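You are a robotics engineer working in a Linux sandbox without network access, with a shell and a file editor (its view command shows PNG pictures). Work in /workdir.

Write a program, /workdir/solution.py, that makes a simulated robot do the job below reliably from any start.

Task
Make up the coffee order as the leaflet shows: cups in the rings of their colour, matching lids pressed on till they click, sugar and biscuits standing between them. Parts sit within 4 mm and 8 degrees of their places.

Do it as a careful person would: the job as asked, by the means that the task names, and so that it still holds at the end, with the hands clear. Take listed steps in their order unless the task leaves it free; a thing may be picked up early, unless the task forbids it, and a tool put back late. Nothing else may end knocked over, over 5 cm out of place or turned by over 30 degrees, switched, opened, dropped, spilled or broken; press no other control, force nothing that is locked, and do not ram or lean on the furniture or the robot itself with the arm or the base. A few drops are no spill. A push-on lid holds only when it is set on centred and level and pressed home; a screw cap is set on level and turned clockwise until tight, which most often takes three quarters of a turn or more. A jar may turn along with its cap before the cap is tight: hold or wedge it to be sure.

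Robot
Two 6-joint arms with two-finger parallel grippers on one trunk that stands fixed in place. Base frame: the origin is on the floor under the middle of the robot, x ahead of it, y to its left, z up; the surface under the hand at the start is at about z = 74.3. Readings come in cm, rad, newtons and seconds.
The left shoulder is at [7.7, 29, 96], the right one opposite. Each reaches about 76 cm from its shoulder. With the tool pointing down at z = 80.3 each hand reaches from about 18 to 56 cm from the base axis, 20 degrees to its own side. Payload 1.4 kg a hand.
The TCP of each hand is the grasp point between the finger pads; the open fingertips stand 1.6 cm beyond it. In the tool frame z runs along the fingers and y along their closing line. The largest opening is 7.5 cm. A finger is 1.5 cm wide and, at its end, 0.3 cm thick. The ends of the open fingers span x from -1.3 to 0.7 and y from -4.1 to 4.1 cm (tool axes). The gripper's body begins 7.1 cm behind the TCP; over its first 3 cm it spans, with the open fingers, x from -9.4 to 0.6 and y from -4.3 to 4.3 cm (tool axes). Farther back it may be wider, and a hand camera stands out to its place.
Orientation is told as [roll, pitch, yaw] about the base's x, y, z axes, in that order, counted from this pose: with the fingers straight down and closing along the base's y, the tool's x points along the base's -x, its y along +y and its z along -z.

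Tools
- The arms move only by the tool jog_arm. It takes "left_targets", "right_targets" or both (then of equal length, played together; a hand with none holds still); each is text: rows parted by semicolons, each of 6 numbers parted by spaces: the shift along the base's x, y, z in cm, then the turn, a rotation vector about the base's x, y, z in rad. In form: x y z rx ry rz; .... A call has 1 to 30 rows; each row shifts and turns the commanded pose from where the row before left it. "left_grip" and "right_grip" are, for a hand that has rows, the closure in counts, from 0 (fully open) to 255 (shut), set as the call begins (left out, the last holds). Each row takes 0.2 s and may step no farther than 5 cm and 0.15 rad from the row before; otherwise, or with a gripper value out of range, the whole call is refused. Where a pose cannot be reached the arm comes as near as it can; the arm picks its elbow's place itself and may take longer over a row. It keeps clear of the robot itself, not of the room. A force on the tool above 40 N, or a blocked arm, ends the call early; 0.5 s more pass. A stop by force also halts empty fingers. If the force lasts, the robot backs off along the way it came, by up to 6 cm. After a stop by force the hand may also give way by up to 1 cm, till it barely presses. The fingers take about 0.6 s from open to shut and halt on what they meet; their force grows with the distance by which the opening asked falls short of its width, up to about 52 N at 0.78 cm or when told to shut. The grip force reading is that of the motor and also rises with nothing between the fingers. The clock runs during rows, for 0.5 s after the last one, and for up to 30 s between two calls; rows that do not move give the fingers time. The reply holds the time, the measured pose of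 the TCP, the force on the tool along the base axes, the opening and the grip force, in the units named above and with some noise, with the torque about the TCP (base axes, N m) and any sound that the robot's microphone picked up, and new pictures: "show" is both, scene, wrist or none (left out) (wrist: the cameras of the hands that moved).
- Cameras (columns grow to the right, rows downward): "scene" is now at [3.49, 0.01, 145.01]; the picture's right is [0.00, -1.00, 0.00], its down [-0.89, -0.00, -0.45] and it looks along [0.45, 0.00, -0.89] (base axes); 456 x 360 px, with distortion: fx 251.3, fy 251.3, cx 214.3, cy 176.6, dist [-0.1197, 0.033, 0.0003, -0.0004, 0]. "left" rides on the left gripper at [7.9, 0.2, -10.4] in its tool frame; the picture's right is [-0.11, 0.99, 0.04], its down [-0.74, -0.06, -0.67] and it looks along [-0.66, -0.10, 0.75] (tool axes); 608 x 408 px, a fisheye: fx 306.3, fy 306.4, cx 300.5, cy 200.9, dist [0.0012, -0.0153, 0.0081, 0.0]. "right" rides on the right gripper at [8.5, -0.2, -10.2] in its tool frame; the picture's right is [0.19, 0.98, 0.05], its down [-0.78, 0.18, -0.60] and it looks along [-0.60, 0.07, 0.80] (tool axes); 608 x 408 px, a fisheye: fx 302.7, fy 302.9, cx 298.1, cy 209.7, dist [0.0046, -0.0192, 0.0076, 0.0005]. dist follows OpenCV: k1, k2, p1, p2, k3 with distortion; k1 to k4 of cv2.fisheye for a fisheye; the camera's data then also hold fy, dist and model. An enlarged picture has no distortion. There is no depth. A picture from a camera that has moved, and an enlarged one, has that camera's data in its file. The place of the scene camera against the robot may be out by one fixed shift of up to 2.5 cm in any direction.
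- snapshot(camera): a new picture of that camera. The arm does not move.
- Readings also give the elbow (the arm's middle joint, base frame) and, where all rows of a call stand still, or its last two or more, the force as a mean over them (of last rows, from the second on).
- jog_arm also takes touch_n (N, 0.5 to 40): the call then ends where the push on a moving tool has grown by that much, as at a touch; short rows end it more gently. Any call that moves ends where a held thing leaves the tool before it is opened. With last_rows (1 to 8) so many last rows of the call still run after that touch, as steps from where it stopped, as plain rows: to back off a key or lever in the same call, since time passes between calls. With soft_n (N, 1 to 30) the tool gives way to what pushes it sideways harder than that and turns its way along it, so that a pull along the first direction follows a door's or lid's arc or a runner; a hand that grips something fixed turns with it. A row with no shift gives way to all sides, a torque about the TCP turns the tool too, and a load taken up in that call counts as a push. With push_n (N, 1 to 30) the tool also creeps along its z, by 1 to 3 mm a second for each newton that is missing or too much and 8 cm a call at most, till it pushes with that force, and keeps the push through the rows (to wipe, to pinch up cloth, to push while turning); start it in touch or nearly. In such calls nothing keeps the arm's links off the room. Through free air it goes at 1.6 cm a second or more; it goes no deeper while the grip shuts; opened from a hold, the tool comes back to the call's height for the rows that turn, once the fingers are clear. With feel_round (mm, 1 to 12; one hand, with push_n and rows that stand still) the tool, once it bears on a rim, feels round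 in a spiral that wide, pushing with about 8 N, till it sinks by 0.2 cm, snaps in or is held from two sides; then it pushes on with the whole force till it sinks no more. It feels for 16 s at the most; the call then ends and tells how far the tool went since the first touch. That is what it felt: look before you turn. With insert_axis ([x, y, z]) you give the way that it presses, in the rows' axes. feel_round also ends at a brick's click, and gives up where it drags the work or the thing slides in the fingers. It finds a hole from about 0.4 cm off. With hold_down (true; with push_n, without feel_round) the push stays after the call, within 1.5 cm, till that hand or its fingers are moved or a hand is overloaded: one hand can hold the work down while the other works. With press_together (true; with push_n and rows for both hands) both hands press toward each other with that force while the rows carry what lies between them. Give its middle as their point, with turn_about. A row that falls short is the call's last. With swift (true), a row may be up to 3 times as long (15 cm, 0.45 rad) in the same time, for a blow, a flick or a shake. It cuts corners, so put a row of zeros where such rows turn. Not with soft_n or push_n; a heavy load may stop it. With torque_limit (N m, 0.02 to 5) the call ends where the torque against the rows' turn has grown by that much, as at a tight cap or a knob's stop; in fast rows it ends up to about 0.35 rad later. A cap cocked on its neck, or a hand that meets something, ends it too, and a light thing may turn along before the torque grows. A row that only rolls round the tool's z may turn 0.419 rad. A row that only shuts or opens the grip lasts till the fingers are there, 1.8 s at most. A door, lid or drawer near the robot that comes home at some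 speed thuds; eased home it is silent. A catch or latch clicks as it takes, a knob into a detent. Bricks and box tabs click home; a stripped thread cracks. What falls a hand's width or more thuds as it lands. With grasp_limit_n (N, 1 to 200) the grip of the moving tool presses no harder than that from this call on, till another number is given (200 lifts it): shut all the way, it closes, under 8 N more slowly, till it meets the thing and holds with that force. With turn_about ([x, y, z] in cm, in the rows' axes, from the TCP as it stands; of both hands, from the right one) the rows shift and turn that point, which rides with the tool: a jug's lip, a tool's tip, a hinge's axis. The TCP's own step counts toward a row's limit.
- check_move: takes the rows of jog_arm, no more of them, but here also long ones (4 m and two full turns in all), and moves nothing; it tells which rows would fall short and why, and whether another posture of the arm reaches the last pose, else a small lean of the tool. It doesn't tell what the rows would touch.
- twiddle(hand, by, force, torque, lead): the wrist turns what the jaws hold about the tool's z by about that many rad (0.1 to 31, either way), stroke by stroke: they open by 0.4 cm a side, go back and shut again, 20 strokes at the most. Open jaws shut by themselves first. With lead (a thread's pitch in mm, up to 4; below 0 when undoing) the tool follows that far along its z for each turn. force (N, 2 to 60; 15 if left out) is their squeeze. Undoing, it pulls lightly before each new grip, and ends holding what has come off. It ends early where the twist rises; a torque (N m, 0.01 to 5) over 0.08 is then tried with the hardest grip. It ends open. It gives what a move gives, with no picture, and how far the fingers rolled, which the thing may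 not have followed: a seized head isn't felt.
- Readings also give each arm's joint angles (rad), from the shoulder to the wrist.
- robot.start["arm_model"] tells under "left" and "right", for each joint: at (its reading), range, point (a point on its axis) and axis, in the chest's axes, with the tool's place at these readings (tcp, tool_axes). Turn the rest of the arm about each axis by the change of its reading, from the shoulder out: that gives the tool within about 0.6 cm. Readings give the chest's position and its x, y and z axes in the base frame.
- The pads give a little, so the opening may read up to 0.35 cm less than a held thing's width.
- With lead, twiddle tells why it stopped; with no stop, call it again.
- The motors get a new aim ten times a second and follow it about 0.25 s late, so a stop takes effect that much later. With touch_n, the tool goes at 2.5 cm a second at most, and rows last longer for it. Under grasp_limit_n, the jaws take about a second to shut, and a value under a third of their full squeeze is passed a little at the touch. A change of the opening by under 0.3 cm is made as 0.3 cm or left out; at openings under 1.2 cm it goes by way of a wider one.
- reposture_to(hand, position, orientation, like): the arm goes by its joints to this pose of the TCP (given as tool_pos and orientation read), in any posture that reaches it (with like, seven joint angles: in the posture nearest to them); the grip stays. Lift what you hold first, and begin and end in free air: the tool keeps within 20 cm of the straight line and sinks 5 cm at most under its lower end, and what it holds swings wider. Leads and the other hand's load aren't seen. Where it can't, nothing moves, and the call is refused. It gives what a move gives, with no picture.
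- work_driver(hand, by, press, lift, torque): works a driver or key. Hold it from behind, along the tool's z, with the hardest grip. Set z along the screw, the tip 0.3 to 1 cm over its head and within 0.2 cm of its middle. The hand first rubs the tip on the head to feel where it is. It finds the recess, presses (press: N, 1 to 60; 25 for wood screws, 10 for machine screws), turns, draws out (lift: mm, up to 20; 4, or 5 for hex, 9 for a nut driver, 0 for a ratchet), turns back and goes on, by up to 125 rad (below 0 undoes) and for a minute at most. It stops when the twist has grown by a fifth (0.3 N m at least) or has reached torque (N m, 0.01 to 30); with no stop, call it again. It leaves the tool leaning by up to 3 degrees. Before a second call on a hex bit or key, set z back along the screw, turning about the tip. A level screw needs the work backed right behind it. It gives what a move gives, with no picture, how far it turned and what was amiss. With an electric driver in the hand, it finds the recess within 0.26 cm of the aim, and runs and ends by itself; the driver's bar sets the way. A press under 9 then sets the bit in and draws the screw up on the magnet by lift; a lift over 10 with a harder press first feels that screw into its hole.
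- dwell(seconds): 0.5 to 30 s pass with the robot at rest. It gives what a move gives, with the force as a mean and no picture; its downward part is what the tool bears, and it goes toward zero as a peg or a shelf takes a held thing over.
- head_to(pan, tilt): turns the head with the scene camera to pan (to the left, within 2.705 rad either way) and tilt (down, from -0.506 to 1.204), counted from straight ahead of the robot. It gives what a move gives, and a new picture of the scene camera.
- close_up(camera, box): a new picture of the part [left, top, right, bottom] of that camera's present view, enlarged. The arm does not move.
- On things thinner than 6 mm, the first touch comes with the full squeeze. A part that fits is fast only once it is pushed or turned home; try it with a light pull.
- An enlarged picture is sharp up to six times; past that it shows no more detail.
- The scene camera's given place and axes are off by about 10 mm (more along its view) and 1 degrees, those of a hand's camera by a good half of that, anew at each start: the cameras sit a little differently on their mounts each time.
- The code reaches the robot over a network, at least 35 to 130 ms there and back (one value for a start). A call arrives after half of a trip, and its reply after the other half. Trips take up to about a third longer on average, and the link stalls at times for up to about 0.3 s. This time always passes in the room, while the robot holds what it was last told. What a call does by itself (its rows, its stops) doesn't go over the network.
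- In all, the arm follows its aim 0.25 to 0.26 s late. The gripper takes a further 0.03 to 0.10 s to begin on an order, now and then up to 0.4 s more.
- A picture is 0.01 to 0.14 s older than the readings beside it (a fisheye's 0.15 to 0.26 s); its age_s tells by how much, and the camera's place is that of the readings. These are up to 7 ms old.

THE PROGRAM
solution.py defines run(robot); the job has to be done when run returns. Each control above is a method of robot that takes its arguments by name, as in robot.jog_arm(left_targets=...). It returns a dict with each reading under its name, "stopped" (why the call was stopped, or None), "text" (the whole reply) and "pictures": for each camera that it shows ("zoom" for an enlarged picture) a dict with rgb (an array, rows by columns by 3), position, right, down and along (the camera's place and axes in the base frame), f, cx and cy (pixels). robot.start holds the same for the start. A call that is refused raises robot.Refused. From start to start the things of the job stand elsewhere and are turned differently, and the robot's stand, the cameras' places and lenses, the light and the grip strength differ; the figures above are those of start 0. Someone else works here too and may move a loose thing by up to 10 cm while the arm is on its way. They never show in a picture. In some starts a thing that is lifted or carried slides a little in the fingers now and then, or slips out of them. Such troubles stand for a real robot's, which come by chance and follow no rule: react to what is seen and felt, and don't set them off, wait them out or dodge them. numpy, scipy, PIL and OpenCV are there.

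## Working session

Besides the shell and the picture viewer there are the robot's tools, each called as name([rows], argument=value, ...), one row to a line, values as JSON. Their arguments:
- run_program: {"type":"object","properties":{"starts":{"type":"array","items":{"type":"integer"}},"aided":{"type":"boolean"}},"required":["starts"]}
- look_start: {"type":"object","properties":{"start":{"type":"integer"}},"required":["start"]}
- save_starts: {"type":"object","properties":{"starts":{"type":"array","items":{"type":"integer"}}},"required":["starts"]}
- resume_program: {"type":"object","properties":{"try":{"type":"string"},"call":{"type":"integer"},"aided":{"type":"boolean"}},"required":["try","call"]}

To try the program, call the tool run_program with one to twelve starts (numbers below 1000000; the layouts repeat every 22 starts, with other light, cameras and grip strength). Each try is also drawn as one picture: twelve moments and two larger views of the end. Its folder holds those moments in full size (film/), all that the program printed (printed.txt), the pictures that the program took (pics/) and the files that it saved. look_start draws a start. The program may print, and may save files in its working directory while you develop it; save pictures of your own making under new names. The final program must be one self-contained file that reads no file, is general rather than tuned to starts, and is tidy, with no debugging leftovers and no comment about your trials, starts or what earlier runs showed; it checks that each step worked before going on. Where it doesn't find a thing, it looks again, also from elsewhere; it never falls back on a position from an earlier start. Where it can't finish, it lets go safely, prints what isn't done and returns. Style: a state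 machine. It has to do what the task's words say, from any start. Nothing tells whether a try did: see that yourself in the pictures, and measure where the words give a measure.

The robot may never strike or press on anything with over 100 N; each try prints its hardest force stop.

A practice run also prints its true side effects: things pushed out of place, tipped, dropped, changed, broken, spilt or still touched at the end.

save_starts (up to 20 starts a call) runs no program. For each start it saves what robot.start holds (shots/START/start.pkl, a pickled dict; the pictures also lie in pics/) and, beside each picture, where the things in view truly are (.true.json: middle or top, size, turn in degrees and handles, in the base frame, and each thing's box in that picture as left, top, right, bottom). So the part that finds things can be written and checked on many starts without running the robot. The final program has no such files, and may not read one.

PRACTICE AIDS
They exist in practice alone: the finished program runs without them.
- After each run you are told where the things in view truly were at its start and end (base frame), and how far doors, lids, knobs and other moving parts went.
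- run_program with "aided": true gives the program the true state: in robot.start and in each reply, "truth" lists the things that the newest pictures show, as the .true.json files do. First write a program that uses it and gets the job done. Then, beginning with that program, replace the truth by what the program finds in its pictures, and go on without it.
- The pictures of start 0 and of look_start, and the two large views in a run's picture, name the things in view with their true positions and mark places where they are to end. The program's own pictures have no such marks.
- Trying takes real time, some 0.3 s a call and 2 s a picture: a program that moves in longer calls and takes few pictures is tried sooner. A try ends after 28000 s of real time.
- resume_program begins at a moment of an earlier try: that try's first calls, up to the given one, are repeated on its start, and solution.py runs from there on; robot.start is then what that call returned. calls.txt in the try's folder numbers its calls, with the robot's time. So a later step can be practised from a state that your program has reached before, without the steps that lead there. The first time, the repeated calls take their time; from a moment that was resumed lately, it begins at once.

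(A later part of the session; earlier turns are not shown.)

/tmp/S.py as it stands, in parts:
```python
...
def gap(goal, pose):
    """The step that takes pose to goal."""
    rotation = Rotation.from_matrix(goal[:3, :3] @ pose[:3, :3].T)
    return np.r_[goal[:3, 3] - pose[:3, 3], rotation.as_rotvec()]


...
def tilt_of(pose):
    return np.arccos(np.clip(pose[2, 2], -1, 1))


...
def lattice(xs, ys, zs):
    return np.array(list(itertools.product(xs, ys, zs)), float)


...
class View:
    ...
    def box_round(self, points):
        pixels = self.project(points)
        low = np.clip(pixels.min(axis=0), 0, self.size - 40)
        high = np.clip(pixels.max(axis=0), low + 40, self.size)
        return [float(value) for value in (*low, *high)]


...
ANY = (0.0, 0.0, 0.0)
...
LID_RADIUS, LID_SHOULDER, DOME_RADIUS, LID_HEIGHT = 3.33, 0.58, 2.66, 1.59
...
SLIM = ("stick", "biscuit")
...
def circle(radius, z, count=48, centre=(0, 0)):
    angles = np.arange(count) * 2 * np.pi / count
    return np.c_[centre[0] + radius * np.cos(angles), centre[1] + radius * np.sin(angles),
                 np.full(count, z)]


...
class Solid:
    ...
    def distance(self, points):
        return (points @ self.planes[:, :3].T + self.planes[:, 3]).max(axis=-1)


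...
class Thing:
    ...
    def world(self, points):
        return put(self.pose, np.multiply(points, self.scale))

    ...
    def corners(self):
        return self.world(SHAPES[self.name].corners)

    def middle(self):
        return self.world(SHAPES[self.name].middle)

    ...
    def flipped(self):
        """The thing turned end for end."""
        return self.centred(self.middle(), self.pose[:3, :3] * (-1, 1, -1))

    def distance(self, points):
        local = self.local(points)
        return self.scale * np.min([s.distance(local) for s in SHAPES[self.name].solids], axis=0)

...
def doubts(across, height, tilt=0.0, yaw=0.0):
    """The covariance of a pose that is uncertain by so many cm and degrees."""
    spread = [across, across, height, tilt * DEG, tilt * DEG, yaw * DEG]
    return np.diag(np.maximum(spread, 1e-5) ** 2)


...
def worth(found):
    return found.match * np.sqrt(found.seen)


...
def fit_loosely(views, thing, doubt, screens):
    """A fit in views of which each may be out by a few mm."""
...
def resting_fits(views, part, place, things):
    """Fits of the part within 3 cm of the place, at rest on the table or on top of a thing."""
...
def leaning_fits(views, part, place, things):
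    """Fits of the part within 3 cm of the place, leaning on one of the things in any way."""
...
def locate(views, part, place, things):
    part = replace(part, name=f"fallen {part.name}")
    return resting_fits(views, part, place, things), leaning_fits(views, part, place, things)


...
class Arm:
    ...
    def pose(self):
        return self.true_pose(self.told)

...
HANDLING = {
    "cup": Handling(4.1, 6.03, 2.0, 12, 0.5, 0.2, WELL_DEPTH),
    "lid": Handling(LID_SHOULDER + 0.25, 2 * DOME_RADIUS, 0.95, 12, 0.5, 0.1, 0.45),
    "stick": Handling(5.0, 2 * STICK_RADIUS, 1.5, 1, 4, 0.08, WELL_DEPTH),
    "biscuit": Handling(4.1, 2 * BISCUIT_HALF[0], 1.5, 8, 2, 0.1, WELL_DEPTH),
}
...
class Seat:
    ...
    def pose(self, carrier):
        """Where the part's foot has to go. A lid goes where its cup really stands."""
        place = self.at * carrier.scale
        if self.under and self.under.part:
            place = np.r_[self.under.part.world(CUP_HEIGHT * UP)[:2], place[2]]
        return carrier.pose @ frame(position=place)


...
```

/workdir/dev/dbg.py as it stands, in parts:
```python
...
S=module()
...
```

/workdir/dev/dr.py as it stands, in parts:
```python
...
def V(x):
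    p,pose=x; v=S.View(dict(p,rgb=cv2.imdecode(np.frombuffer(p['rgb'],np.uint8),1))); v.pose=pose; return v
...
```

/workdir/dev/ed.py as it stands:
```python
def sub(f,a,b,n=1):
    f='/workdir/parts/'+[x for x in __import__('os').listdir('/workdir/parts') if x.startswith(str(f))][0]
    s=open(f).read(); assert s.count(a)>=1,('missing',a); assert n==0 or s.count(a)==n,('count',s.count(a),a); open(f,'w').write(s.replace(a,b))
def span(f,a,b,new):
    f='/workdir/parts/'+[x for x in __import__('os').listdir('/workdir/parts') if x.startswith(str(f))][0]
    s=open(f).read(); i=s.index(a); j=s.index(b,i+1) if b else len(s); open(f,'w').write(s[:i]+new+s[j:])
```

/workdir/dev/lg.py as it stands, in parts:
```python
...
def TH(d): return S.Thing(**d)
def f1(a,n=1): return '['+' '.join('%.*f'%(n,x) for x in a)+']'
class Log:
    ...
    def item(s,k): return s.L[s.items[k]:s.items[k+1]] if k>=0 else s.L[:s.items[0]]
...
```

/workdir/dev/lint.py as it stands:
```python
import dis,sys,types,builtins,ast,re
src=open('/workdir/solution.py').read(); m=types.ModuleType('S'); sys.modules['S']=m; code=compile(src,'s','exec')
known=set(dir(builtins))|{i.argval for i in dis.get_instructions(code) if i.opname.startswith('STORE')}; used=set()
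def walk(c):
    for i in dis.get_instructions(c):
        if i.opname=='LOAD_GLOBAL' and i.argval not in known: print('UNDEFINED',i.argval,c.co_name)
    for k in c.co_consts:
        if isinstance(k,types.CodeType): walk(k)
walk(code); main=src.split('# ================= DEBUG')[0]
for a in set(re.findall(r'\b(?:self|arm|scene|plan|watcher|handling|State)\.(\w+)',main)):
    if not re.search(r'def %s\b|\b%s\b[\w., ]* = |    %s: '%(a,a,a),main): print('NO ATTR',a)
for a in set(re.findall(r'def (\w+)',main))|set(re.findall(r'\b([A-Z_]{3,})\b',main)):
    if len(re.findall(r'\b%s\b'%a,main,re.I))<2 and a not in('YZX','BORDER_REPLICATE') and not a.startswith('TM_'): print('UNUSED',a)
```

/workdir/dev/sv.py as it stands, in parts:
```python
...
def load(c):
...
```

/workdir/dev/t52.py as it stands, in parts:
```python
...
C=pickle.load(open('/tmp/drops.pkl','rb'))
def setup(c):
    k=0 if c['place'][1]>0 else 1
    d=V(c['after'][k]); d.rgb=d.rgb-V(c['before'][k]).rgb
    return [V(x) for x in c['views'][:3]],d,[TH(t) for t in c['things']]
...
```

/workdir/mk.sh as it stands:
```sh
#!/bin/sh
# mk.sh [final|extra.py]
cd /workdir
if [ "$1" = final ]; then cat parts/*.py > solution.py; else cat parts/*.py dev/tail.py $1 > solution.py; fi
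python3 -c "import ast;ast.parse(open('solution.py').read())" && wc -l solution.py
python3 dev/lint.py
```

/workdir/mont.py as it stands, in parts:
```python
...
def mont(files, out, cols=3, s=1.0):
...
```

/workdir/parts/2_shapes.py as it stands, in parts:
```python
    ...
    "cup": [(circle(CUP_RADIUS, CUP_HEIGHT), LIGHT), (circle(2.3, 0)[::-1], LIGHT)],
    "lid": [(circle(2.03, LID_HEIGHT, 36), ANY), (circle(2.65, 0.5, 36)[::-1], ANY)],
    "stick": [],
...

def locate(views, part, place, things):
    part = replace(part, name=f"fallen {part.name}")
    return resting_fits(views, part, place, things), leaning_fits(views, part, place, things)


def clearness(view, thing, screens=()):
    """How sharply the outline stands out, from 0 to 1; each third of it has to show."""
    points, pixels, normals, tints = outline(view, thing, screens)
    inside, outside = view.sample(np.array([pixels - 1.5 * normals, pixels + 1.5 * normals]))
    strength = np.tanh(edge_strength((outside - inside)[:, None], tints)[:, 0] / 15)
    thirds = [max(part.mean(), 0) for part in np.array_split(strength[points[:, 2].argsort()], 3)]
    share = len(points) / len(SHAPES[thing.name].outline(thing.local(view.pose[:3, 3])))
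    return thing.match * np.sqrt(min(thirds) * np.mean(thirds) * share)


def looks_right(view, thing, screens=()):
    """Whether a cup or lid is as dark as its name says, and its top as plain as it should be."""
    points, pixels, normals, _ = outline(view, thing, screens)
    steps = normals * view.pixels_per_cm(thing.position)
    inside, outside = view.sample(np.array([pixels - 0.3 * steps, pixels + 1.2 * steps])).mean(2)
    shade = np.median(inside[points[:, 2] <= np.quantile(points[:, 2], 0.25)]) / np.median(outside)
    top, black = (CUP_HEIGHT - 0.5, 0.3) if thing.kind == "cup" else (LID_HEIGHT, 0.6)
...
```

```bash
cd /workdir && sed -n 220,236p parts/2_shapes.py; cat dev/tail.py dev/x4.py dev/lg.py dev/t52.py dev/ed.py; ls runs | tr '\n' ' ' | tail -c 1500; df -h . | tail -1
```

```text
    def world(self, points):
        return put(self.pose, np.multiply(points, self.scale))

    def local(self, points):
        return (points - self.position) @ self.pose[:3, :3] / self.scale

    def corners(self):
        return self.world(SHAPES[self.name].corners)

    def middle(self):
        return self.world(SHAPES[self.name].middle)

    def bottom(self):
        return self.corners()[:, 2].min()

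    def top(self):
        return self.corners()[:, 2].max()


# ================= DEBUG TAIL
import pickle, time, traceback, copy, os
_LOG = []
_T0 = time.time()
_OUT = []
def _note(*a):
    _OUT.append(" ".join(str(x) for x in a))
class _Robot:
    def __init__(s, r):
        s.r = r; s.start = r.start; s.Refused = r.Refused; s.n = 0; s.truth = r.start.get("truth")
    def __getattr__(s, name):
        def f(**k):
            r = getattr(s.r, name)(**k); s.n += 1
            s.truth = r.get("truth", s.truth)
            _LOG.append(("call", s.n, name, k, {a: b for a, b in r.items() if a != "pictures"}))
            return r
        return f
def _plain(t):
    return dict(name=t.name, pose=t.pose.copy(), scale=t.scale, match=t.match, seen=t.seen)
_depth = [0]; _VIEWS = {}
def _wrap(name):
    g = globals(); f = g[name]
    import inspect; sig = inspect.signature(f)
    def w(*a, **k):
        _depth[0] += 1
        try: r = f(*a, **k)
        finally: _depth[0] -= 1
        if not _depth[0]:
            b = sig.bind(*a, **k).arguments; vs = list(np.ravel(a[0])); v = vs[0]
            res = [(c, _plain(t)) for c, t in r] if isinstance(r, list) else _plain(r)
            _LOG.append((name, v.n, v.pose.copy(), _plain(a[1]), [_plain(t) for t in b.get("screens", ())], res, b.get("doubt"), [(u.n, u.pose.copy()) for u in vs[1:]]))
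        return r
    g[name] = w
for _n in ("fit", "seek", "scan", "find_carrier"): _wrap(_n)
_vi = View.__init__
def _view_init(s, p):
    _vi(s, p); s.n = len(_VIEWS); _VIEWS[s.n] = (_R[0].n, dict(p, rgb=cv2.imencode(".jpg", np.asarray(p["rgb"], np.uint8), [cv2.IMWRITE_JPEG_QUALITY, 97, cv2.IMWRITE_JPEG_SAMPLING_FACTOR, cv2.IMWRITE_JPEG_SAMPLING_FACTOR_444])[1].tobytes()))
View.__init__ = _view_init
_R = [None]
def _state(name):
    f = getattr(Job, name)
    def w(s):
        p = s.plan
        _LOG.append(("state", _R[0].n, name, p and dict(merit=p.merit, arm=p.arm.name, part=_plain(p.part), grasp=p.grasp, release=p.release, seat=p.seat and p.seat.at),
                     s.scene and _plain(s.scene.carrier), [(a.errors.copy(), a.mount.copy(), a.told_mount.copy(), a.fingertips_match) for a in s.arms], [_plain(t) for t in s.scene.loose] if s.scene else []))
        if _STOP(s, name): return State.DONE
        return f(s)
    setattr(Job, name, w)
for _s in State:
    if _s is not State.DONE: _state(_s.name.lower())
def _STOP(s, name): return False
def run(robot):
    _R[0] = _Robot(robot)
    try: Job(_R[0]).run()
    except Exception: traceback.print_exc(limit=-2, file=__import__("sys").stdout)
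    finally:
        pickle.dump((_LOG, _VIEWS, robot.start), open("log.pkl", "wb"))
        print("calls", _R[0].n, "views", len(_VIEWS), "real %.0f cpu %.0f" % (time.time() - _T0, time.process_time()))
_ps = print_lag
def print_lag(a, b):
    r = _ps(a, b); _LOG.append(("print", b, r)); return r

# ---- drops for perception data
_rng = [None]; _count = Counter(); _over = [None]; _extra = []
_ts = Scene.take_stock
def _take(s, views, farthest):
    if farthest == 63: _over[0] = views
    _ts(s, views, farthest)
Scene.take_stock = _take
_carry = Job.carry
def _vs(views): return [(v.n, v.pose.copy()) for v in views]
def _drop(s):
    if _rng[0] is None:
        _rng[0] = np.random.default_rng(int(abs(s.scene.carrier.position.sum()) * 1000))
        s._which = {"cup": {int(_rng[0].integers(2, 5))}, "lid": set(_rng[0].choice([1, 2, 3], 2, replace=False).tolist()), "stick": {1, 2}, "biscuit": {1, 2}}
    plan, arm, kind = s.plan, s.plan.arm, s.plan.part.kind
    _count[kind] += 1
    if _count[kind] not in s._which[kind] or not plan.seat: return _carry(s)
    s.lift()
    over = shifted(plan.release, (arm.pose()[2, 3] - plan.release[2, 3]) * UP)
    g = gap(over, arm.pose()); f = _rng[0].uniform(0.3, 0.95)
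    arm.edge_to(nudged(arm.pose(), f * g), pace=2.5)
    lost = s.hanging()
    arm.play([g / max(norm(g[:3]) / 2.5, norm(g[3:]) / .13)] * 2 + [np.zeros(6)] * 3, width=min(7.5, arm.width() + (1.0 if kind == "stick" else 0.6)))
    arm.grip(7.5); s.withdraw(); s.park()
    before = _over[0]; sc = s.scene
    after = [s.head.look(lattice((18, 72), (-4 * side, 51 * side), (sc.table, sc.table + 5))) for side in (1, -1)]
    s.head.look()
    word = plan.part.name.split()
    T = [t for t in _R[0].truth if all(w in t["name"] for w in word)]
    others = [t for t in sc.things() if t is not plan.part]
    tc = next(t for t in _R[0].truth if t["name"] == "cup carrier")
    off = sc.carrier.world(1.5 * UP) - tc["centre"]
    known = [t.corners().mean(0) for t in others if t.name == plan.part.name] + [p for n, p in _extra if n == plan.part.name]
    T = [t for t in T if all(norm((t["centre"] + off - k)[:2]) > 1.8 for k in known)]
    t = min(T, key=lambda t: norm(t["centre"] + off - lost.position)) if T else None
    place = (t["centre"] + off if t else lost.position) + _rng[0].normal(0, 0.8, 3); place[2] = sc.table + 3
    box = place + lattice((-6, 6), (-6, 6), (-3, 5))
    views = [s.head.look(box)]
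    for a in s.arms[::1 if place[1] > 0 else -1]:
        if place[1] * a.side > -12:
            for sw in (-0.8, 0.8):
                a.face(place, bearing(place - a.shoulder) + sw, 10, (-3, 0, 17))
                views.append(a.look(box))
            a.park()
    _LOG.append(("drop", plan.part.name, t, off, place, _vs(before), _vs(after), _vs(views), [_plain(x) for x in others], _plain(plan.part), _plain(lost)))
    if t: _extra.append((plan.part.name, t["centre"] + off))
    sc.seats.remove(plan.seat)
    return State.SURVEY
Job.carry = _drop
Job.search = lambda s: State.CHOOSE
MOST_SETBACKS = 3
from dbg import *
import re
NM={'black piccolo cup':'black cup','white piccolo cup':'white cup','black piccolo lid':'black lid','white piccolo lid':'white lid','wrapped biscuit':'biscuit','sugar stick':'sugar stick','sugar caddy':'caddy','cup carrier':'carrier'}
def TH(d): return S.Thing(**d)
def f1(a,n=1): return '['+' '.join('%.*f'%(n,x) for x in a)+']'
class Log:
    def __init__(s,run):
        d=glob.glob('/workdir/runs/%03d_start%s'%tuple(int(x) for x in run.split(':')))[0]; s.dir=d
        s.L,s.V,s.start=pickle.load(open(d+'/log.pkl','rb'))
        s.items=[]
        for i,e in enumerate(s.L):
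            if e[0]=='state' and e[2]=='approach': s.items.append(i)
        s.items.append(len(s.L))
    def view(s,e):
        p=s.V[e[1]][1]
        if isinstance(p['rgb'],bytes): p=dict(p,rgb=cv2.imdecode(np.frombuffer(p['rgb'],np.uint8),1))
        v=S.View(p); v.pose=e[2]; return v
    def arm(s,e):
        class F: pass
        R=F(); R.start=s.start; a=S.Arm(S.Link(R),e[3]['arm']); a.errors,a.mount,a.told_mount,_=e[5][a.name=='right']; return a
    def item(s,k): return s.L[s.items[k]:s.items[k+1]] if k>=0 else s.L[:s.items[0]]
    def pic(s,e,crop=1.3,size=330):
        v=s.view(e); res=[TH(t) for c,t in e[5]] if isinstance(e[5],list) else [TH(e[5])]
        return draw(v,res,[TH(t) for t in e[4]],crop=crop if len(res)==1 and res[0].name!='carrier' else None,size=size,txt='v%d %s %.2f'%(e[1],res[0].name,res[0].match) if res else '')
    def pics(s,ids,cols=4,**k): mont([s.pic(e,**k) for e in s.L if e[0] in('fit','seek','find_carrier') and e[1] in ids],'/workdir/v/a.png',cols)
    def head(s,k):
        e=s.item(k)[0]; p=e[3]; g,r=p['grasp'],p['release']
        hd=lambda t:np.degrees(S.bearing(t[:3,1])-np.pi/2)
        return '#%d call %d %s %s merit %.1f lean %.0f at %s hd %.0f -> %s hd %.0f'%(k,e[1],p['part']['name'],p['arm'],p['merit'],np.degrees(np.arccos(-g[2,2])),f1(g[:2,3]),hd(g),f1(r[:2,3]),hd(r))
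    def show(s,k,states=None,calls=True):
        I=s.item(k); a=s.arm(I[0]); h=a.name; print(s.head(k)); on=True; nm=I[0][3]['part']['name']; z0=I[0][4]['pose'][2,3]
        for e in I:
            if e[0]=='state':
                on=states is None and e[2] not in('survey','choose') or states is not None and e[2] in states
                if on: print('--',e[2])
            elif e[0]=='call' and h+'_tool_pos' in e[4]:
                r=e[4]; a.link.readings=r; a.told=a.read_pose(); k_=e[3]
                if not(on and calls): continue
                rows=np.array([[float(x) for x in q.split()] for q in k_.get(h+'_targets','0 0 0 0 0 0').split(';')]); P=a.pose()[:3,3]
                T=[t for t in r.get('truth',[]) if NM.get(t['name'])==nm]; t=min(T,key=lambda t:S.norm(P[:2]-t['centre'][:2])) if T else None
                ex={x:y for x,y in r.items() if not re.match('left_|right_|chest|head |t$|text|truth|.* joints allow|stops so|stopped in',x) and y is not None}
                print(e[1],f1(rows.sum(0)[:3],2),{x.replace(h+'_',''):y for x,y in k_.items() if 'targets' not in x} or '','->',f1(P-[0,0,z0],2),'F',f1(r[h+'_ft_force'],0),'w%.2f g%.0f'%(r[h+'_gripper_width'],r[h+'_grip_force']),'T'+f1(t['centre'])+str(t.get('tilt','')) if t else '',ex or '')
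            elif e[0] in('fit','seek','find_carrier') and on:
                f=TH(e[5]); g=S.gap(f.pose,e[3]['pose'])
                print('     v%d %s m%.2f n%d d%s r%s at %s'%(e[1],f.name,f.match,f.seen,f1(g[:3],2),f1(np.degrees(g[3:])),f1(f.position-[0,0,z0],2)))
    def summary(s):
        for k in range(len(s.items)-1):
            I=s.item(k); st=''.join({'approach':'a','grasp':'g','carry':'c','measure':'m','check':'C','put_back':'P','aim':'A','thread':'T','insert':'I','release':'R','back_off':'B'}.get(e[2],'' if e[2] in('survey','choose') else '('+e[2]+')') for e in I if e[0]=='state')
            ev=[(e[1],e[4].get('heard') or e[4].get('stopped')[15:70]) for e in I if e[0]=='call' and (e[4].get('stopped') or e[4].get('heard') not in(None,'snap'))]
            print(s.head(k),st,ev or '')
from dr import *
import time,copy
from multiprocessing import Pool
C=pickle.load(open('/tmp/drops.pkl','rb'))
def setup(c):
    k=0 if c['place'][1]>0 else 1
    d=V(c['after'][k]); d.rgb=d.rgb-V(c['before'][k]).rgb
    return [V(x) for x in c['views'][:3]],d,[TH(t) for t in c['things']]
def one(i):
    c=C[i]; views,d,th=setup(c); t0=time.time()
    F=S.locate(views+[d],TH(c['old']),c['place'],th)
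    return [[dict(name=f.name,pose=f.pose,scale=f.scale,match=f.match,seen=f.seen) for f in G] for G in F],time.time()-t0
def err(c,f):
    t=c['truth']; return S.norm(f.middle()-t['centre']-c['off']),np.degrees(S.tilt_of(f.pose)),t.get('tilt')
if __name__=='__main__':
    ids=[int(x) for x in sys.argv[1:]] or range(len(C))
    with Pool(2) as P: R=P.map(one,ids,1)
    pickle.dump(dict(zip(ids,R)),open('/tmp/loc.pkl','wb'))
    for i,(F,dt) in zip(ids,R):
        o=[]
        for G in F:
            if G: f=max([TH(f) for f in G],key=S.worth); o.append('w%.1f e%.1f t%.0f'%(S.worth(f),*err(C[i],f)[:2]))
        print(i,C[i]['name'][-3:],C[i]['truth'].get('tilt',''),' / '.join(o),end=' | ' if i%3!=2 else '\n')
def sub(f,a,b,n=1):
    f='/workdir/parts/'+[x for x in __import__('os').listdir('/workdir/parts') if x.startswith(str(f))][0]
    s=open(f).read(); assert s.count(a)>=1,('missing',a); assert n==0 or s.count(a)==n,('count',s.count(a),a); open(f,'w').write(s.replace(a,b))
def span(f,a,b,new):
    f='/workdir/parts/'+[x for x in __import__('os').listdir('/workdir/parts') if x.startswith(str(f))][0]
    s=open(f).read(); i=s.index(a); j=s.index(b,i+1) if b else len(s); open(f,'w').write(s[:i]+new+s[j:])
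006_start2 006_start3 006_start4 006_start5 006_start6 006_start8 007_start2 007_start4 007_start8 008_start4 009_start0 009_start1 009_start2 009_start3 009_start5 009_start7 009_start8 009_start9 010_start0 010_start1 010_start2 010_start3 010_start4 010_start5 011_start2 011_start5 012_start22 012_start23 012_start24 012_start25 012_start26 012_start28 013_start44 013_start45 013_start46 013_start47 013_start48 013_start49 013_start51 013_start52 014_start46 014_start52 014_start66 014_start67 014_start68 014_start69 014_start70 014_start71 014_start72 014_start73 014_start74 014_start75 015_start66 015_start68 015_start69 015_start71 015_start74 015_start75 016_start67 016_start68 016_start70 016_start72 016_start73 016_start74 017_start88 017_start89 017_start90 017_start91 017_start92 017_start93 017_start94 017_start95 017_start96 017_start97 018_start110 018_start111 018_start112 018_start113 018_start114 018_start115 018_start116 018_start117 018_start118 018_start119 018_start5 018_start8 019_start132 019_start133 019_start134 019_start135 019_start136 019_start137 019_start138 019_start139 019_start140 019_start141 /dev/vda        252G   18G   64G  22% /
```

```bash
cd /workdir/dev && export OMP_NUM_THREADS=1 && cat > t54.py <<'E'
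from lg import *
for d in sorted(glob.glob('/workdir/runs/01[3478]_start*')):
    r=d.split('/')[-1].replace('_start',':')
    try: g=Log(r)
    except Exception as e: continue
    out=[]
    for k in range(len(g.items)-1):
        I=g.item(k); st=None; got=[]
        for j,e in enumerate(I):
            if e[0]=='state':
                st=e[2]
                if st in('aim',): break
            if e[0]=='seek' and st in('grasp','measure') and e[3]['name']!='carrier':
                f=TH(e[5]); a=TH(e[3]); 
                dd=f.world([0,0,S.HANDLING[f.kind].height])-a.world([0,0,S.HANDLING[f.kind].height])
                got.append((dd,f.match,np.degrees(S.norm(S.gap(f.pose,a.pose)[3:]))))
        if any(S.norm(x[0])>0.5 for x in got): out.append('#%d %s '%(k,I[0][3]['part']['name'])+' '.join('%s m%.1f r%.0f'%(f1(x[0]),x[1],x[2]) for x in got[:2]))
    if out: print(r,' | '.join(out))
E
python3 t54.py
```

```text
013:46 #0 sugar stick [4.2 -2.9 -0.9] m0.2 r25
013:47 #0 sugar stick [-0.4 0.3 0.1] m1.0 r0 | #2 biscuit [-0.0 0.1 0.5] m0.6 r1
013:48 #0 sugar stick [-0.3 -0.4 0.1] m1.0 r3
013:52 #0 sugar stick [0.9 -1.3 -3.3] m0.5 r12
014:46 #0 sugar stick [-0.7 -0.0 -0.7] m1.0 r14 [-0.2 0.1 -0.0] m1.0 r1 | #3 sugar stick [0.4 0.1 -1.2] m0.8 r21 [0.3 0.1 0.4] m0.9 r3
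014:52 #1 sugar stick [-1.3 -0.2 -0.9] m1.0 r21 [-0.2 -0.1 0.2] m1.0 r1
014:67 #0 sugar stick [-0.6 -0.0 0.1] m1.0 r8 [-0.1 0.0 0.2] m0.9 r1 | #1 sugar stick [-1.5 -0.4 -0.3] m1.0 r22 [-0.3 -0.1 0.2] m0.9 r2
014:68 #0 sugar stick [-1.0 0.1 -0.5] m1.0 r20 [-0.1 0.2 0.2] m0.9 r4 | #2 sugar stick [0.2 0.1 -1.1] m0.8 r18 [-0.1 -0.0 0.3] m0.9 r1
014:69 #1 sugar stick [0.2 -0.0 -0.4] m0.9 r2 [-0.4 0.3 0.3] m1.0 r2
014:70 #0 sugar stick [-1.1 0.1 -1.1] m1.0 r23 [-0.1 0.1 0.3] m0.9 r2 | #1 sugar stick [-0.8 0.1 -0.7] m1.0 r15 [-0.2 -0.2 0.3] m1.0 r1
014:71 #0 sugar stick [-1.3 -0.0 -0.5] m1.0 r24 [-0.1 -0.0 0.4] m0.9 r1
014:72 #1 sugar stick [-0.9 0.1 0.3] m1.0 r13 [0.1 0.1 0.1] m1.0 r3
014:73 #1 sugar stick [-0.8 -0.1 -0.4] m1.0 r14 [-0.0 0.1 0.2] m0.9 r5
014:74 #0 sugar stick [-1.1 -0.2 -0.8] m1.0 r21 [-0.1 0.2 0.4] m1.0 r4 | #3 sugar stick [-1.3 -0.2 -0.4] m1.0 r23 [-0.1 0.0 0.6] m1.0 r3
014:75 #0 sugar stick [-1.6 0.0 -0.4] m1.0 r20 [-0.3 0.3 0.2] m1.0 r2
017:88 #11 sugar stick [-0.8 0.1 0.1] m1.0 r10 [-0.2 0.3 0.3] m1.0 r3 | #13 biscuit [0.0 0.1 -0.6] m0.7 r7 [-0.1 -0.1 0.0] m0.7 r1
017:89 #5 white lid [1.8 -0.1 2.2] m0.7 r28 [0.0 -0.0 -0.0] m1.0 r0 | #6 white lid [2.8 -0.2 1.7] m0.7 r17 [-0.1 -0.0 -0.0] m1.0 r0 | #10 sugar stick [-1.4 -0.5 -1.0] m1.0 r27 [-0.4 -0.3 0.2] m1.0 r1 | #11 biscuit [0.1 0.1 0.4] m0.9 r0 [-0.1 0.0 0.5] m0.8 r0
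017:90 #4 white lid [0.8 0.5 -0.6] m0.8 r9 [-0.2 -0.6 -3.2] m0.6 r2 | #5 white lid [0.8 -0.0 1.1] m0.6 r9 [1.1 1.7 -1.5] m0.8 r6 | #6 black lid [-0.0 -0.0 -0.0] m1.0 r0 [0.5 -0.8 -0.3] m0.8 r7 | #10 sugar stick [-0.7 -0.1 -1.3] m0.9 r26 [0.0 0.1 0.2] m1.0 r2
017:91 #8 sugar stick [-0.5 0.1 0.3] m1.0 r5 [-0.2 0.3 0.6] m1.0 r3 | #9 sugar stick [-2.0 -0.4 0.2] m1.0 r20 [-0.2 -0.0 0.1] m0.9 r2 | #10 biscuit [0.2 -0.0 0.5] m1.0 r1 [0.0 -0.1 0.6] m0.7 r2
017:92 #1 white cup [0.0 0.0 0.7] m1.0 r1 [0.0 0.1 0.7] m1.0 r1 | #3 black cup [0.3 -0.3 -1.4] m0.7 r8 [0.4 -0.5 -1.5] m0.8 r5 | #4 white lid [2.4 0.4 -1.3] m0.8 r2 [1.6 1.6 -1.2] m0.8 r3 | #9 black lid [0.0 0.0 -0.1] m1.0 r0 [0.2 -0.1 -0.9] m0.7 r3 | #10 sugar stick [0.5 -0.1 0.2] m1.0 r5 [-0.0 0.0 0.3] m1.0 r2 | #11 sugar stick [-0.9 0.1 -0.2] m0.9 r8 [-0.3 -0.2 0.2] m1.0 r3
017:93 #1 white cup [0.1 -0.0 0.6] m1.0 r2 [0.3 -0.1 0.5] m1.0 r0 | #4 white lid [2.2 0.0 2.0] m0.8 r12 [1.8 2.4 -1.4] m0.7 r8 | #5 white lid [0.2 0.0 -0.1] m1.0 r0 [1.8 2.2 -0.4] m0.8 r4 | #6 black lid [-0.2 0.0 -0.1] m1.0 r0 [0.6 -0.8 -0.6] m0.8 r6 | #9 sugar stick [-0.8 -0.0 0.1] m1.0 r10 [-0.1 0.0 0.2] m1.0 r1 | #10 sugar stick [-0.9 -0.0 -0.4] m1.0 r17 [-0.3 0.1 0.4] m1.0 r3
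017:94 #6 white lid [3.0 -0.3 -1.0] m0.7 r23 [-0.0 -0.0 -0.1] m1.0 r0 | #10 sugar stick [-1.2 0.2 -1.0] m1.0 r26 [-0.2 0.1 0.1] m1.0 r1 | #12 biscuit [0.2 0.0 -0.5] m0.7 r9 [0.0 -0.0 0.2] m0.7 r3
017:95 #6 black cup [-0.1 0.3 0.6] m0.9 r0 [0.0 0.2 0.7] m1.0 r2 | #8 white lid [3.5 -1.0 0.6] m0.6 r22 [-0.0 -0.0 -0.2] m0.8 r3 | #9 white lid [0.4 -0.9 -0.3] m0.8 r11 [1.1 2.5 -1.5] m0.8 r4 | #12 sugar stick [-0.8 0.1 -0.4] m1.0 r6 [-0.1 0.1 -0.9] m1.0 r2
017:96 #4 white lid [3.0 0.0 -1.3] m0.7 r22 [1.0 0.9 -0.7] m0.8 r5 | #8 sugar stick [-1.6 -0.1 -1.0] m1.0 r27 [-0.1 0.1 0.4] m1.0 r1 | #9 sugar stick [-0.8 -0.1 -1.0] m0.8 r20 [-0.2 -0.1 0.6] m1.0 r2 | #10 biscuit [-0.1 0.0 0.0] m0.7 r9 [-0.1 0.0 0.6] m0.8 r1
017:97 #1 white cup [0.0 -0.0 0.6] m1.0 r1 [0.0 -0.0 0.6] m1.0 r1 | #3 black cup [0.4 -0.4 -1.2] m0.7 r2 [0.1 -0.1 -0.1] m0.9 r1 | #8 sugar stick [-1.7 0.2 -0.2] m1.0 r22 [-0.2 0.3 0.3] m1.0 r3
018:110 #9 sugar stick [-1.1 0.1 1.0] m1.0 r4 [-0.3 0.4 0.4] m1.0 r1
018:111 #3 black cup [0.9 -0.4 -1.5] m0.7 r2 [0.0 0.0 0.1] m0.9 r1 | #8 sugar stick [-0.7 -0.0 -0.4] m1.0 r10 [-0.1 0.1 0.1] m1.0 r2 | #9 sugar stick [-1.2 -0.4 -0.1] m1.0 r21 [-0.0 -0.1 0.4] m1.0 r1 | #10 biscuit [0.2 0.2 -0.4] m0.7 r1 [0.0 0.0 0.6] m0.8 r1 | #11 biscuit [0.2 0.0 -0.5] m1.0 r1 [0.1 0.0 -0.5] m0.8 r2
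018:112 #7 white lid [3.5 0.5 -1.7] m0.7 r11 [0.5 1.1 -0.5] m0.7 r8 | #8 white lid [1.5 0.3 -0.5] m0.8 r7 [0.6 1.2 -0.5] m0.8 r4 | #9 black lid [-0.2 -0.1 -0.1] m1.0 r0 [0.4 -0.8 -0.5] m0.7 r6 | #11 sugar stick [-0.8 0.0 0.1] m1.0 r9 [-0.1 0.0 0.3] m1.0 r3 | #12 sugar stick [-0.8 -0.1 -0.0] m1.0 r10 [-0.3 -0.0 0.2] m1.0 r1
018:113 #0 white cup [-0.0 -0.0 0.6] m1.0 r1 [0.0 -0.1 0.3] m0.9 r1 | #4 white lid [2.2 -0.3 1.6] m0.7 r16 [-0.1 -0.1 -0.1] m1.0 r0 | #7 white lid [0.3 -0.1 1.5] m0.7 r18 [1.3 1.6 -1.4] m0.7 r7 | #8 sugar stick [0.4 0.1 -0.9] m0.8 r5 [-0.4 0.3 0.1] m1.0 r5 | #10 biscuit [0.0 -0.0 0.6] m1.0 r1 [-0.0 0.1 0.7] m0.7 r1
018:115 #0 white cup [0.0 0.0 0.5] m1.0 r1 [-0.0 0.0 0.5] m1.0 r1 | #3 black cup [-0.0 0.0 0.1] m1.0 r1 [0.5 -0.3 -1.2] m0.7 r2 | #4 white lid [1.5 0.2 -0.6] m0.9 r7 [1.4 1.8 -1.1] m0.8 r7 | #5 white lid [-0.2 -0.0 -0.1] m0.9 r0 [1.7 1.8 -0.5] m0.7 r5 | #6 black lid [-0.1 0.0 -0.1] m1.0 r0 [0.8 -1.0 -0.7] m0.6 r5 | #9 sugar stick [-0.7 -0.0 0.7] m1.0 r2 [-0.3 -0.3 0.5] m1.0 r2
018:116 #1 white cup [-0.1 -0.0 0.1] m1.0 r0 [0.5 0.3 -1.5] m0.7 r1 | #5 white lid [-0.1 0.0 -0.1] m1.0 r1 [2.2 1.0 -1.3] m0.8 r3 | #8 black lid [-0.2 0.0 -0.1] m0.9 r0 [0.7 -0.8 -0.7] m0.7 r6 | #10 sugar stick [-1.1 0.1 -0.6] m1.0 r22 [-0.0 0.0 0.2] m1.0 r2 | #11 sugar stick [-0.8 0.1 -1.0] m0.8 r26 [-0.1 0.1 0.3] m1.0 r2
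018:117 #3 black cup [-0.1 0.3 0.5] m0.8 r1 [-0.0 0.1 0.7] m1.0 r2 | #9 sugar stick [-1.8 -0.1 -0.0] m1.0 r20 [-0.1 -0.1 0.2] m1.0 r2
018:118 #8 black lid [-0.1 -0.0 -0.1] m1.0 r0 [0.7 -0.9 -0.6] m0.6 r7 | #9 sugar stick [-1.5 -0.1 -0.1] m1.0 r19 [-0.1 0.1 0.5] m1.0 r1 | #10 sugar stick [-1.2 -0.2 -0.6] m1.0 r18 [-0.3 -0.1 0.3] m1.0 r1 | #11 biscuit [1.5 -0.0 -0.6] m0.6 r12 [-0.2 0.0 0.5] m0.8 r1
018:119 #3 black cup [0.3 -0.3 -1.1] m0.8 r1 [-0.0 0.0 -0.0] m0.9 r2 | #4 white lid [-0.0 0.0 -0.1] m0.9 r0 [0.1 0.2 -0.5] m0.9 r0 | #8 sugar stick [-1.3 0.2 -0.7] m1.0 r23 [-0.2 0.3 0.5] m1.0 r1
018:5 #4 white lid [4.5 0.3 -1.0] m0.7 r7 [1.9 2.3 -1.3] m0.8 r9 | #5 white lid [2.0 0.0 -0.3] m0.8 r3 [1.7 1.8 -0.4] m0.7 r4 | #6 black lid [-0.1 0.0 -0.1] m1.0 r1 [0.5 -0.7 -0.4] m0.7 r6 | #8 sugar stick [-0.5 0.1 0.9] m1.0 r0 [-0.2 -0.1 0.7] m0.9 r2 | #9 sugar stick [1.3 0.3 -1.3] m0.8 r1 [-0.2 0.1 0.2] m1.0 r2 | #11 biscuit [0.1 0.0 0.5] m0.9 r0 [-0.1 0.0 0.6] m0.8 r1
018:8 #4 white lid [-0.0 0.1 2.0] m0.8 r21 [-0.9 -0.4 -3.6] m0.5 r6 | #5 white lid [1.7 -1.2 -1.5] m0.6 r8 [0.0 0.0 -0.1] m0.9 r0 | #16 sugar stick [-1.5 -0.2 -0.1] m1.0 r18 [-0.2 0.2 0.3] m1.0 r1 | #17 sugar stick [-1.1 -0.2 -0.3] m1.0 r14 [-0.2 -0.1 0.3] m1.0 r2
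```

```bash
cd /workdir/dev && export OMP_NUM_THREADS=1 && cp -r ../parts ../parts_run19 && cat dr.py t53.py && python3 - <<'E'
from ed import *
sub(2,'''    "lid": [(circle(2.03, LID_HEIGHT, 36), ANY), (circle(2.65, 0.5, 36)[::-1], ANY)],''','''    "lid": [(circle(2.03, LID_HEIGHT, 36), ANY), (circle(2.65, 0.5, 36)[::-1], ANY)],''')
E
cat > t55.py <<'E'
from t52 import *
ims=[]
for i in (30,31,3,12):
    c=C[i]; t=c['truth']; print(i,c['name'],t.get('tilt'))
for i in range(len(C)):
    c=C[i]
    if c['name']=='white lid':
        t=c['truth']; print(i,t.get('tilt'),end='; ')
        views,d,th=setup(c); p=t['centre']+c['off']
        for v in views[1:2]:
            b=np.array(v.box_round(p+S.lattice((-4,4),(-4,4),(0,))),int); im=v.rgb[b[1]:b[3],b[0]:b[2]].astype(np.uint8)
            im=cv2.resize(im,(300,260)); cv2.putText(im,'%d t%s'%(i,t.get('tilt')),(5,20),0,.6,(255,0,0),2); ims.append(im)
mont(ims,'/workdir/v/a.png',4)
E
python3 t55.py
```

```text
from lg import *
def cases(runs=(19,)):
    out=[]
    for run in runs:
      for d in sorted(glob.glob('/workdir/runs/%03d_start*'%run)):
        s=d.split('start')[-1]; g=Log('%d:%s'%(run,s))
        for e in g.L:
            if e[0]=='drop':
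                f=lambda vs:[(g.V[n][1],p) for n,p in vs]
                out.append(dict(start=s,name=e[1],truth=e[2],off=e[3],place=e[4],before=f(e[5]),after=f(e[6]),views=f(e[7]),things=e[8],old=e[9],lost=e[10]))
    return out
def V(x):
    p,pose=x; v=S.View(dict(p,rgb=cv2.imdecode(np.frombuffer(p['rgb'],np.uint8),1))); v.pose=pose; return v
if __name__=='__main__':
    C=cases(); pickle.dump(C,open('/tmp/drops.pkl','wb'))
    for i,c in enumerate(C):
        t=c['truth']; z0=c['things'][0]['pose'][2,3]
        if t: p=t['centre']+c['off']; print(i,c['start'],c['name'],f1(p-[0,0,z0]),'tilt',t.get('tilt'),'from loss %.1f'%S.norm((p-c['lost']['pose'][:3,3])[:2]),end=' | ' if i%2==0 else '\n')
        else: print(i,c['start'],c['name'],None)
from t52 import *
R=pickle.load(open('/tmp/loc.pkl','rb')); ims=[]
for i in map(int,sys.argv[1:]):
    views,d,th=setup(C[i]); d.rgb=d.rgb+128
    f=max([TH(f) for f in R[i][0]],key=S.worth)
    ims+=[draw(v,[f],th,crop=1.6,size=240,txt=str(i)) for v in views+[d]]
mont(ims,'/workdir/v/a.png',4)
30 white lid 0
31 white lid 0
3 white lid 180
12 sugar stick None
2 12; 3 180; 9 34; 10 34; 16 0; 23 0; 30 0; 31 0; 38 180; 44 47; 51 0; 
```

View /workdir/v/a.png

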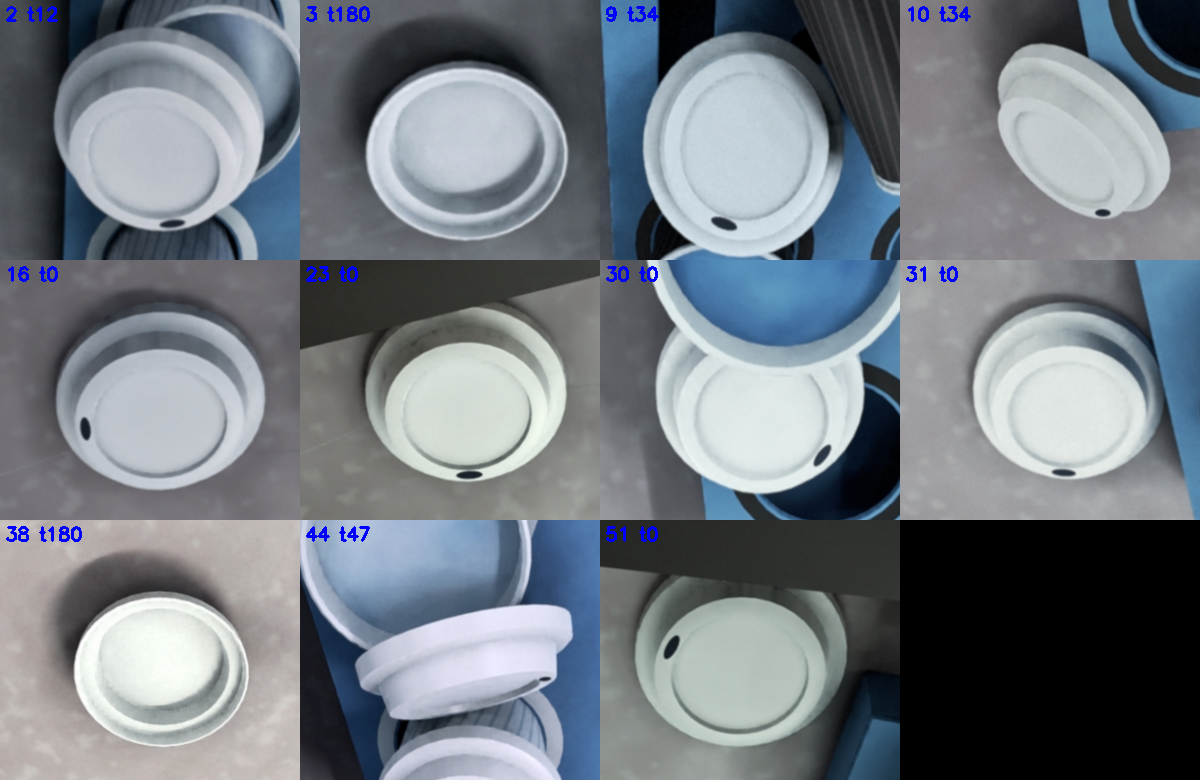

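```bash
cd /workdir/dev && export OMP_NUM_THREADS=1 && python3 - <<'E'
from ed import *
sub(2,'''    "lid": [(circle(2.03, LID_HEIGHT, 36), ANY), (circle(2.65, 0.5, 36)[::-1], ANY)],''',
'''    "lid": [(circle(2.03, LID_HEIGHT, 24), ANY), (circle(2.54, LID_HEIGHT, 24), ANY),
            (circle(2.65, 0.5)[::-1], ANY)],''')
span(2,'def locate(','def clearness','''def locate(views, part, place, things):
    """The part as it has come to rest near the place, after a fall."""
    def belief(found):
        sunk = -min(thing.distance(found.corners()).min() for thing in things)
        return worth(found) * (1.12 if found in resting else 1) * (1 - 0.15 * np.clip(sunk, 0, 1))

    def roundness_of_foot(stick):
        foot = replace(stick, name="held stick")
        return fit_loosely(views, foot, doubts(0.1, 0.01, 0, 1), things).match

    fallen = replace(part, name=f"fallen {part.name}")
    resting = resting_fits(views, fallen, place, things)
    best = max(resting + leaning_fits(views, fallen, place, things), key=belief)
    if part.kind in SLIM and abs(best.pose[2, 2]) > 0.5:
        best = max(best, best.flipped(), key=lambda either: either.pose[2, 2])
    elif part.kind == "stick":
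        best = max(best, best.flipped(), key=roundness_of_foot)
    return replace(best, name=part.name)


''')
E
cat > t52.py <<'E'
from dr import *
import time,copy
from multiprocessing import Pool
C=pickle.load(open('/tmp/drops.pkl','rb'))
def setup(c):
    k=0 if c['place'][1]>0 else 1
    d=V(c['after'][k]); d.rgb=d.rgb-V(c['before'][k]).rgb
    return [V(x) for x in c['views'][:3]],d,[TH(t) for t in c['things']]
def pl(f): return dict(name=f.name,pose=f.pose,scale=f.scale,match=f.match,seen=f.seen)
def one(i):
    c=C[i]; views,d,th=setup(c)
    return pl(S.locate(views+[d],TH(c['old']),c['place'],th))
def err(c,f):
    t=c['truth']; return S.norm(f.middle()-t['centre']-c['off']),np.degrees(S.tilt_of(f.pose)),t.get('tilt')
if __name__=='__main__':
    ids=[int(x) for x in sys.argv[1:]] or range(len(C))
    with Pool(2) as P: R=P.map(one,ids,1)
    pickle.dump(dict(zip(ids,R)),open('/tmp/loc.pkl','wb'))
    for i,F in zip(ids,R):
        f=TH(F); print(i,C[i]['name'][-3:],C[i]['truth'].get('tilt',''),'m%.2f e%.1f t%.0f'%(f.match,*err(C[i],f)[:2]),end=' | ' if i%5!=4 else '\n')
E
cd .. && ./mk.sh >/dev/null; cd dev; grep -n "import\|solution" dbg.py | head; (python3 t52.py > /tmp/t52.out 2>&1 &) 
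```

```text
1:import sys,glob,types,pickle,cv2,numpy as np
3:from mont import mont
```

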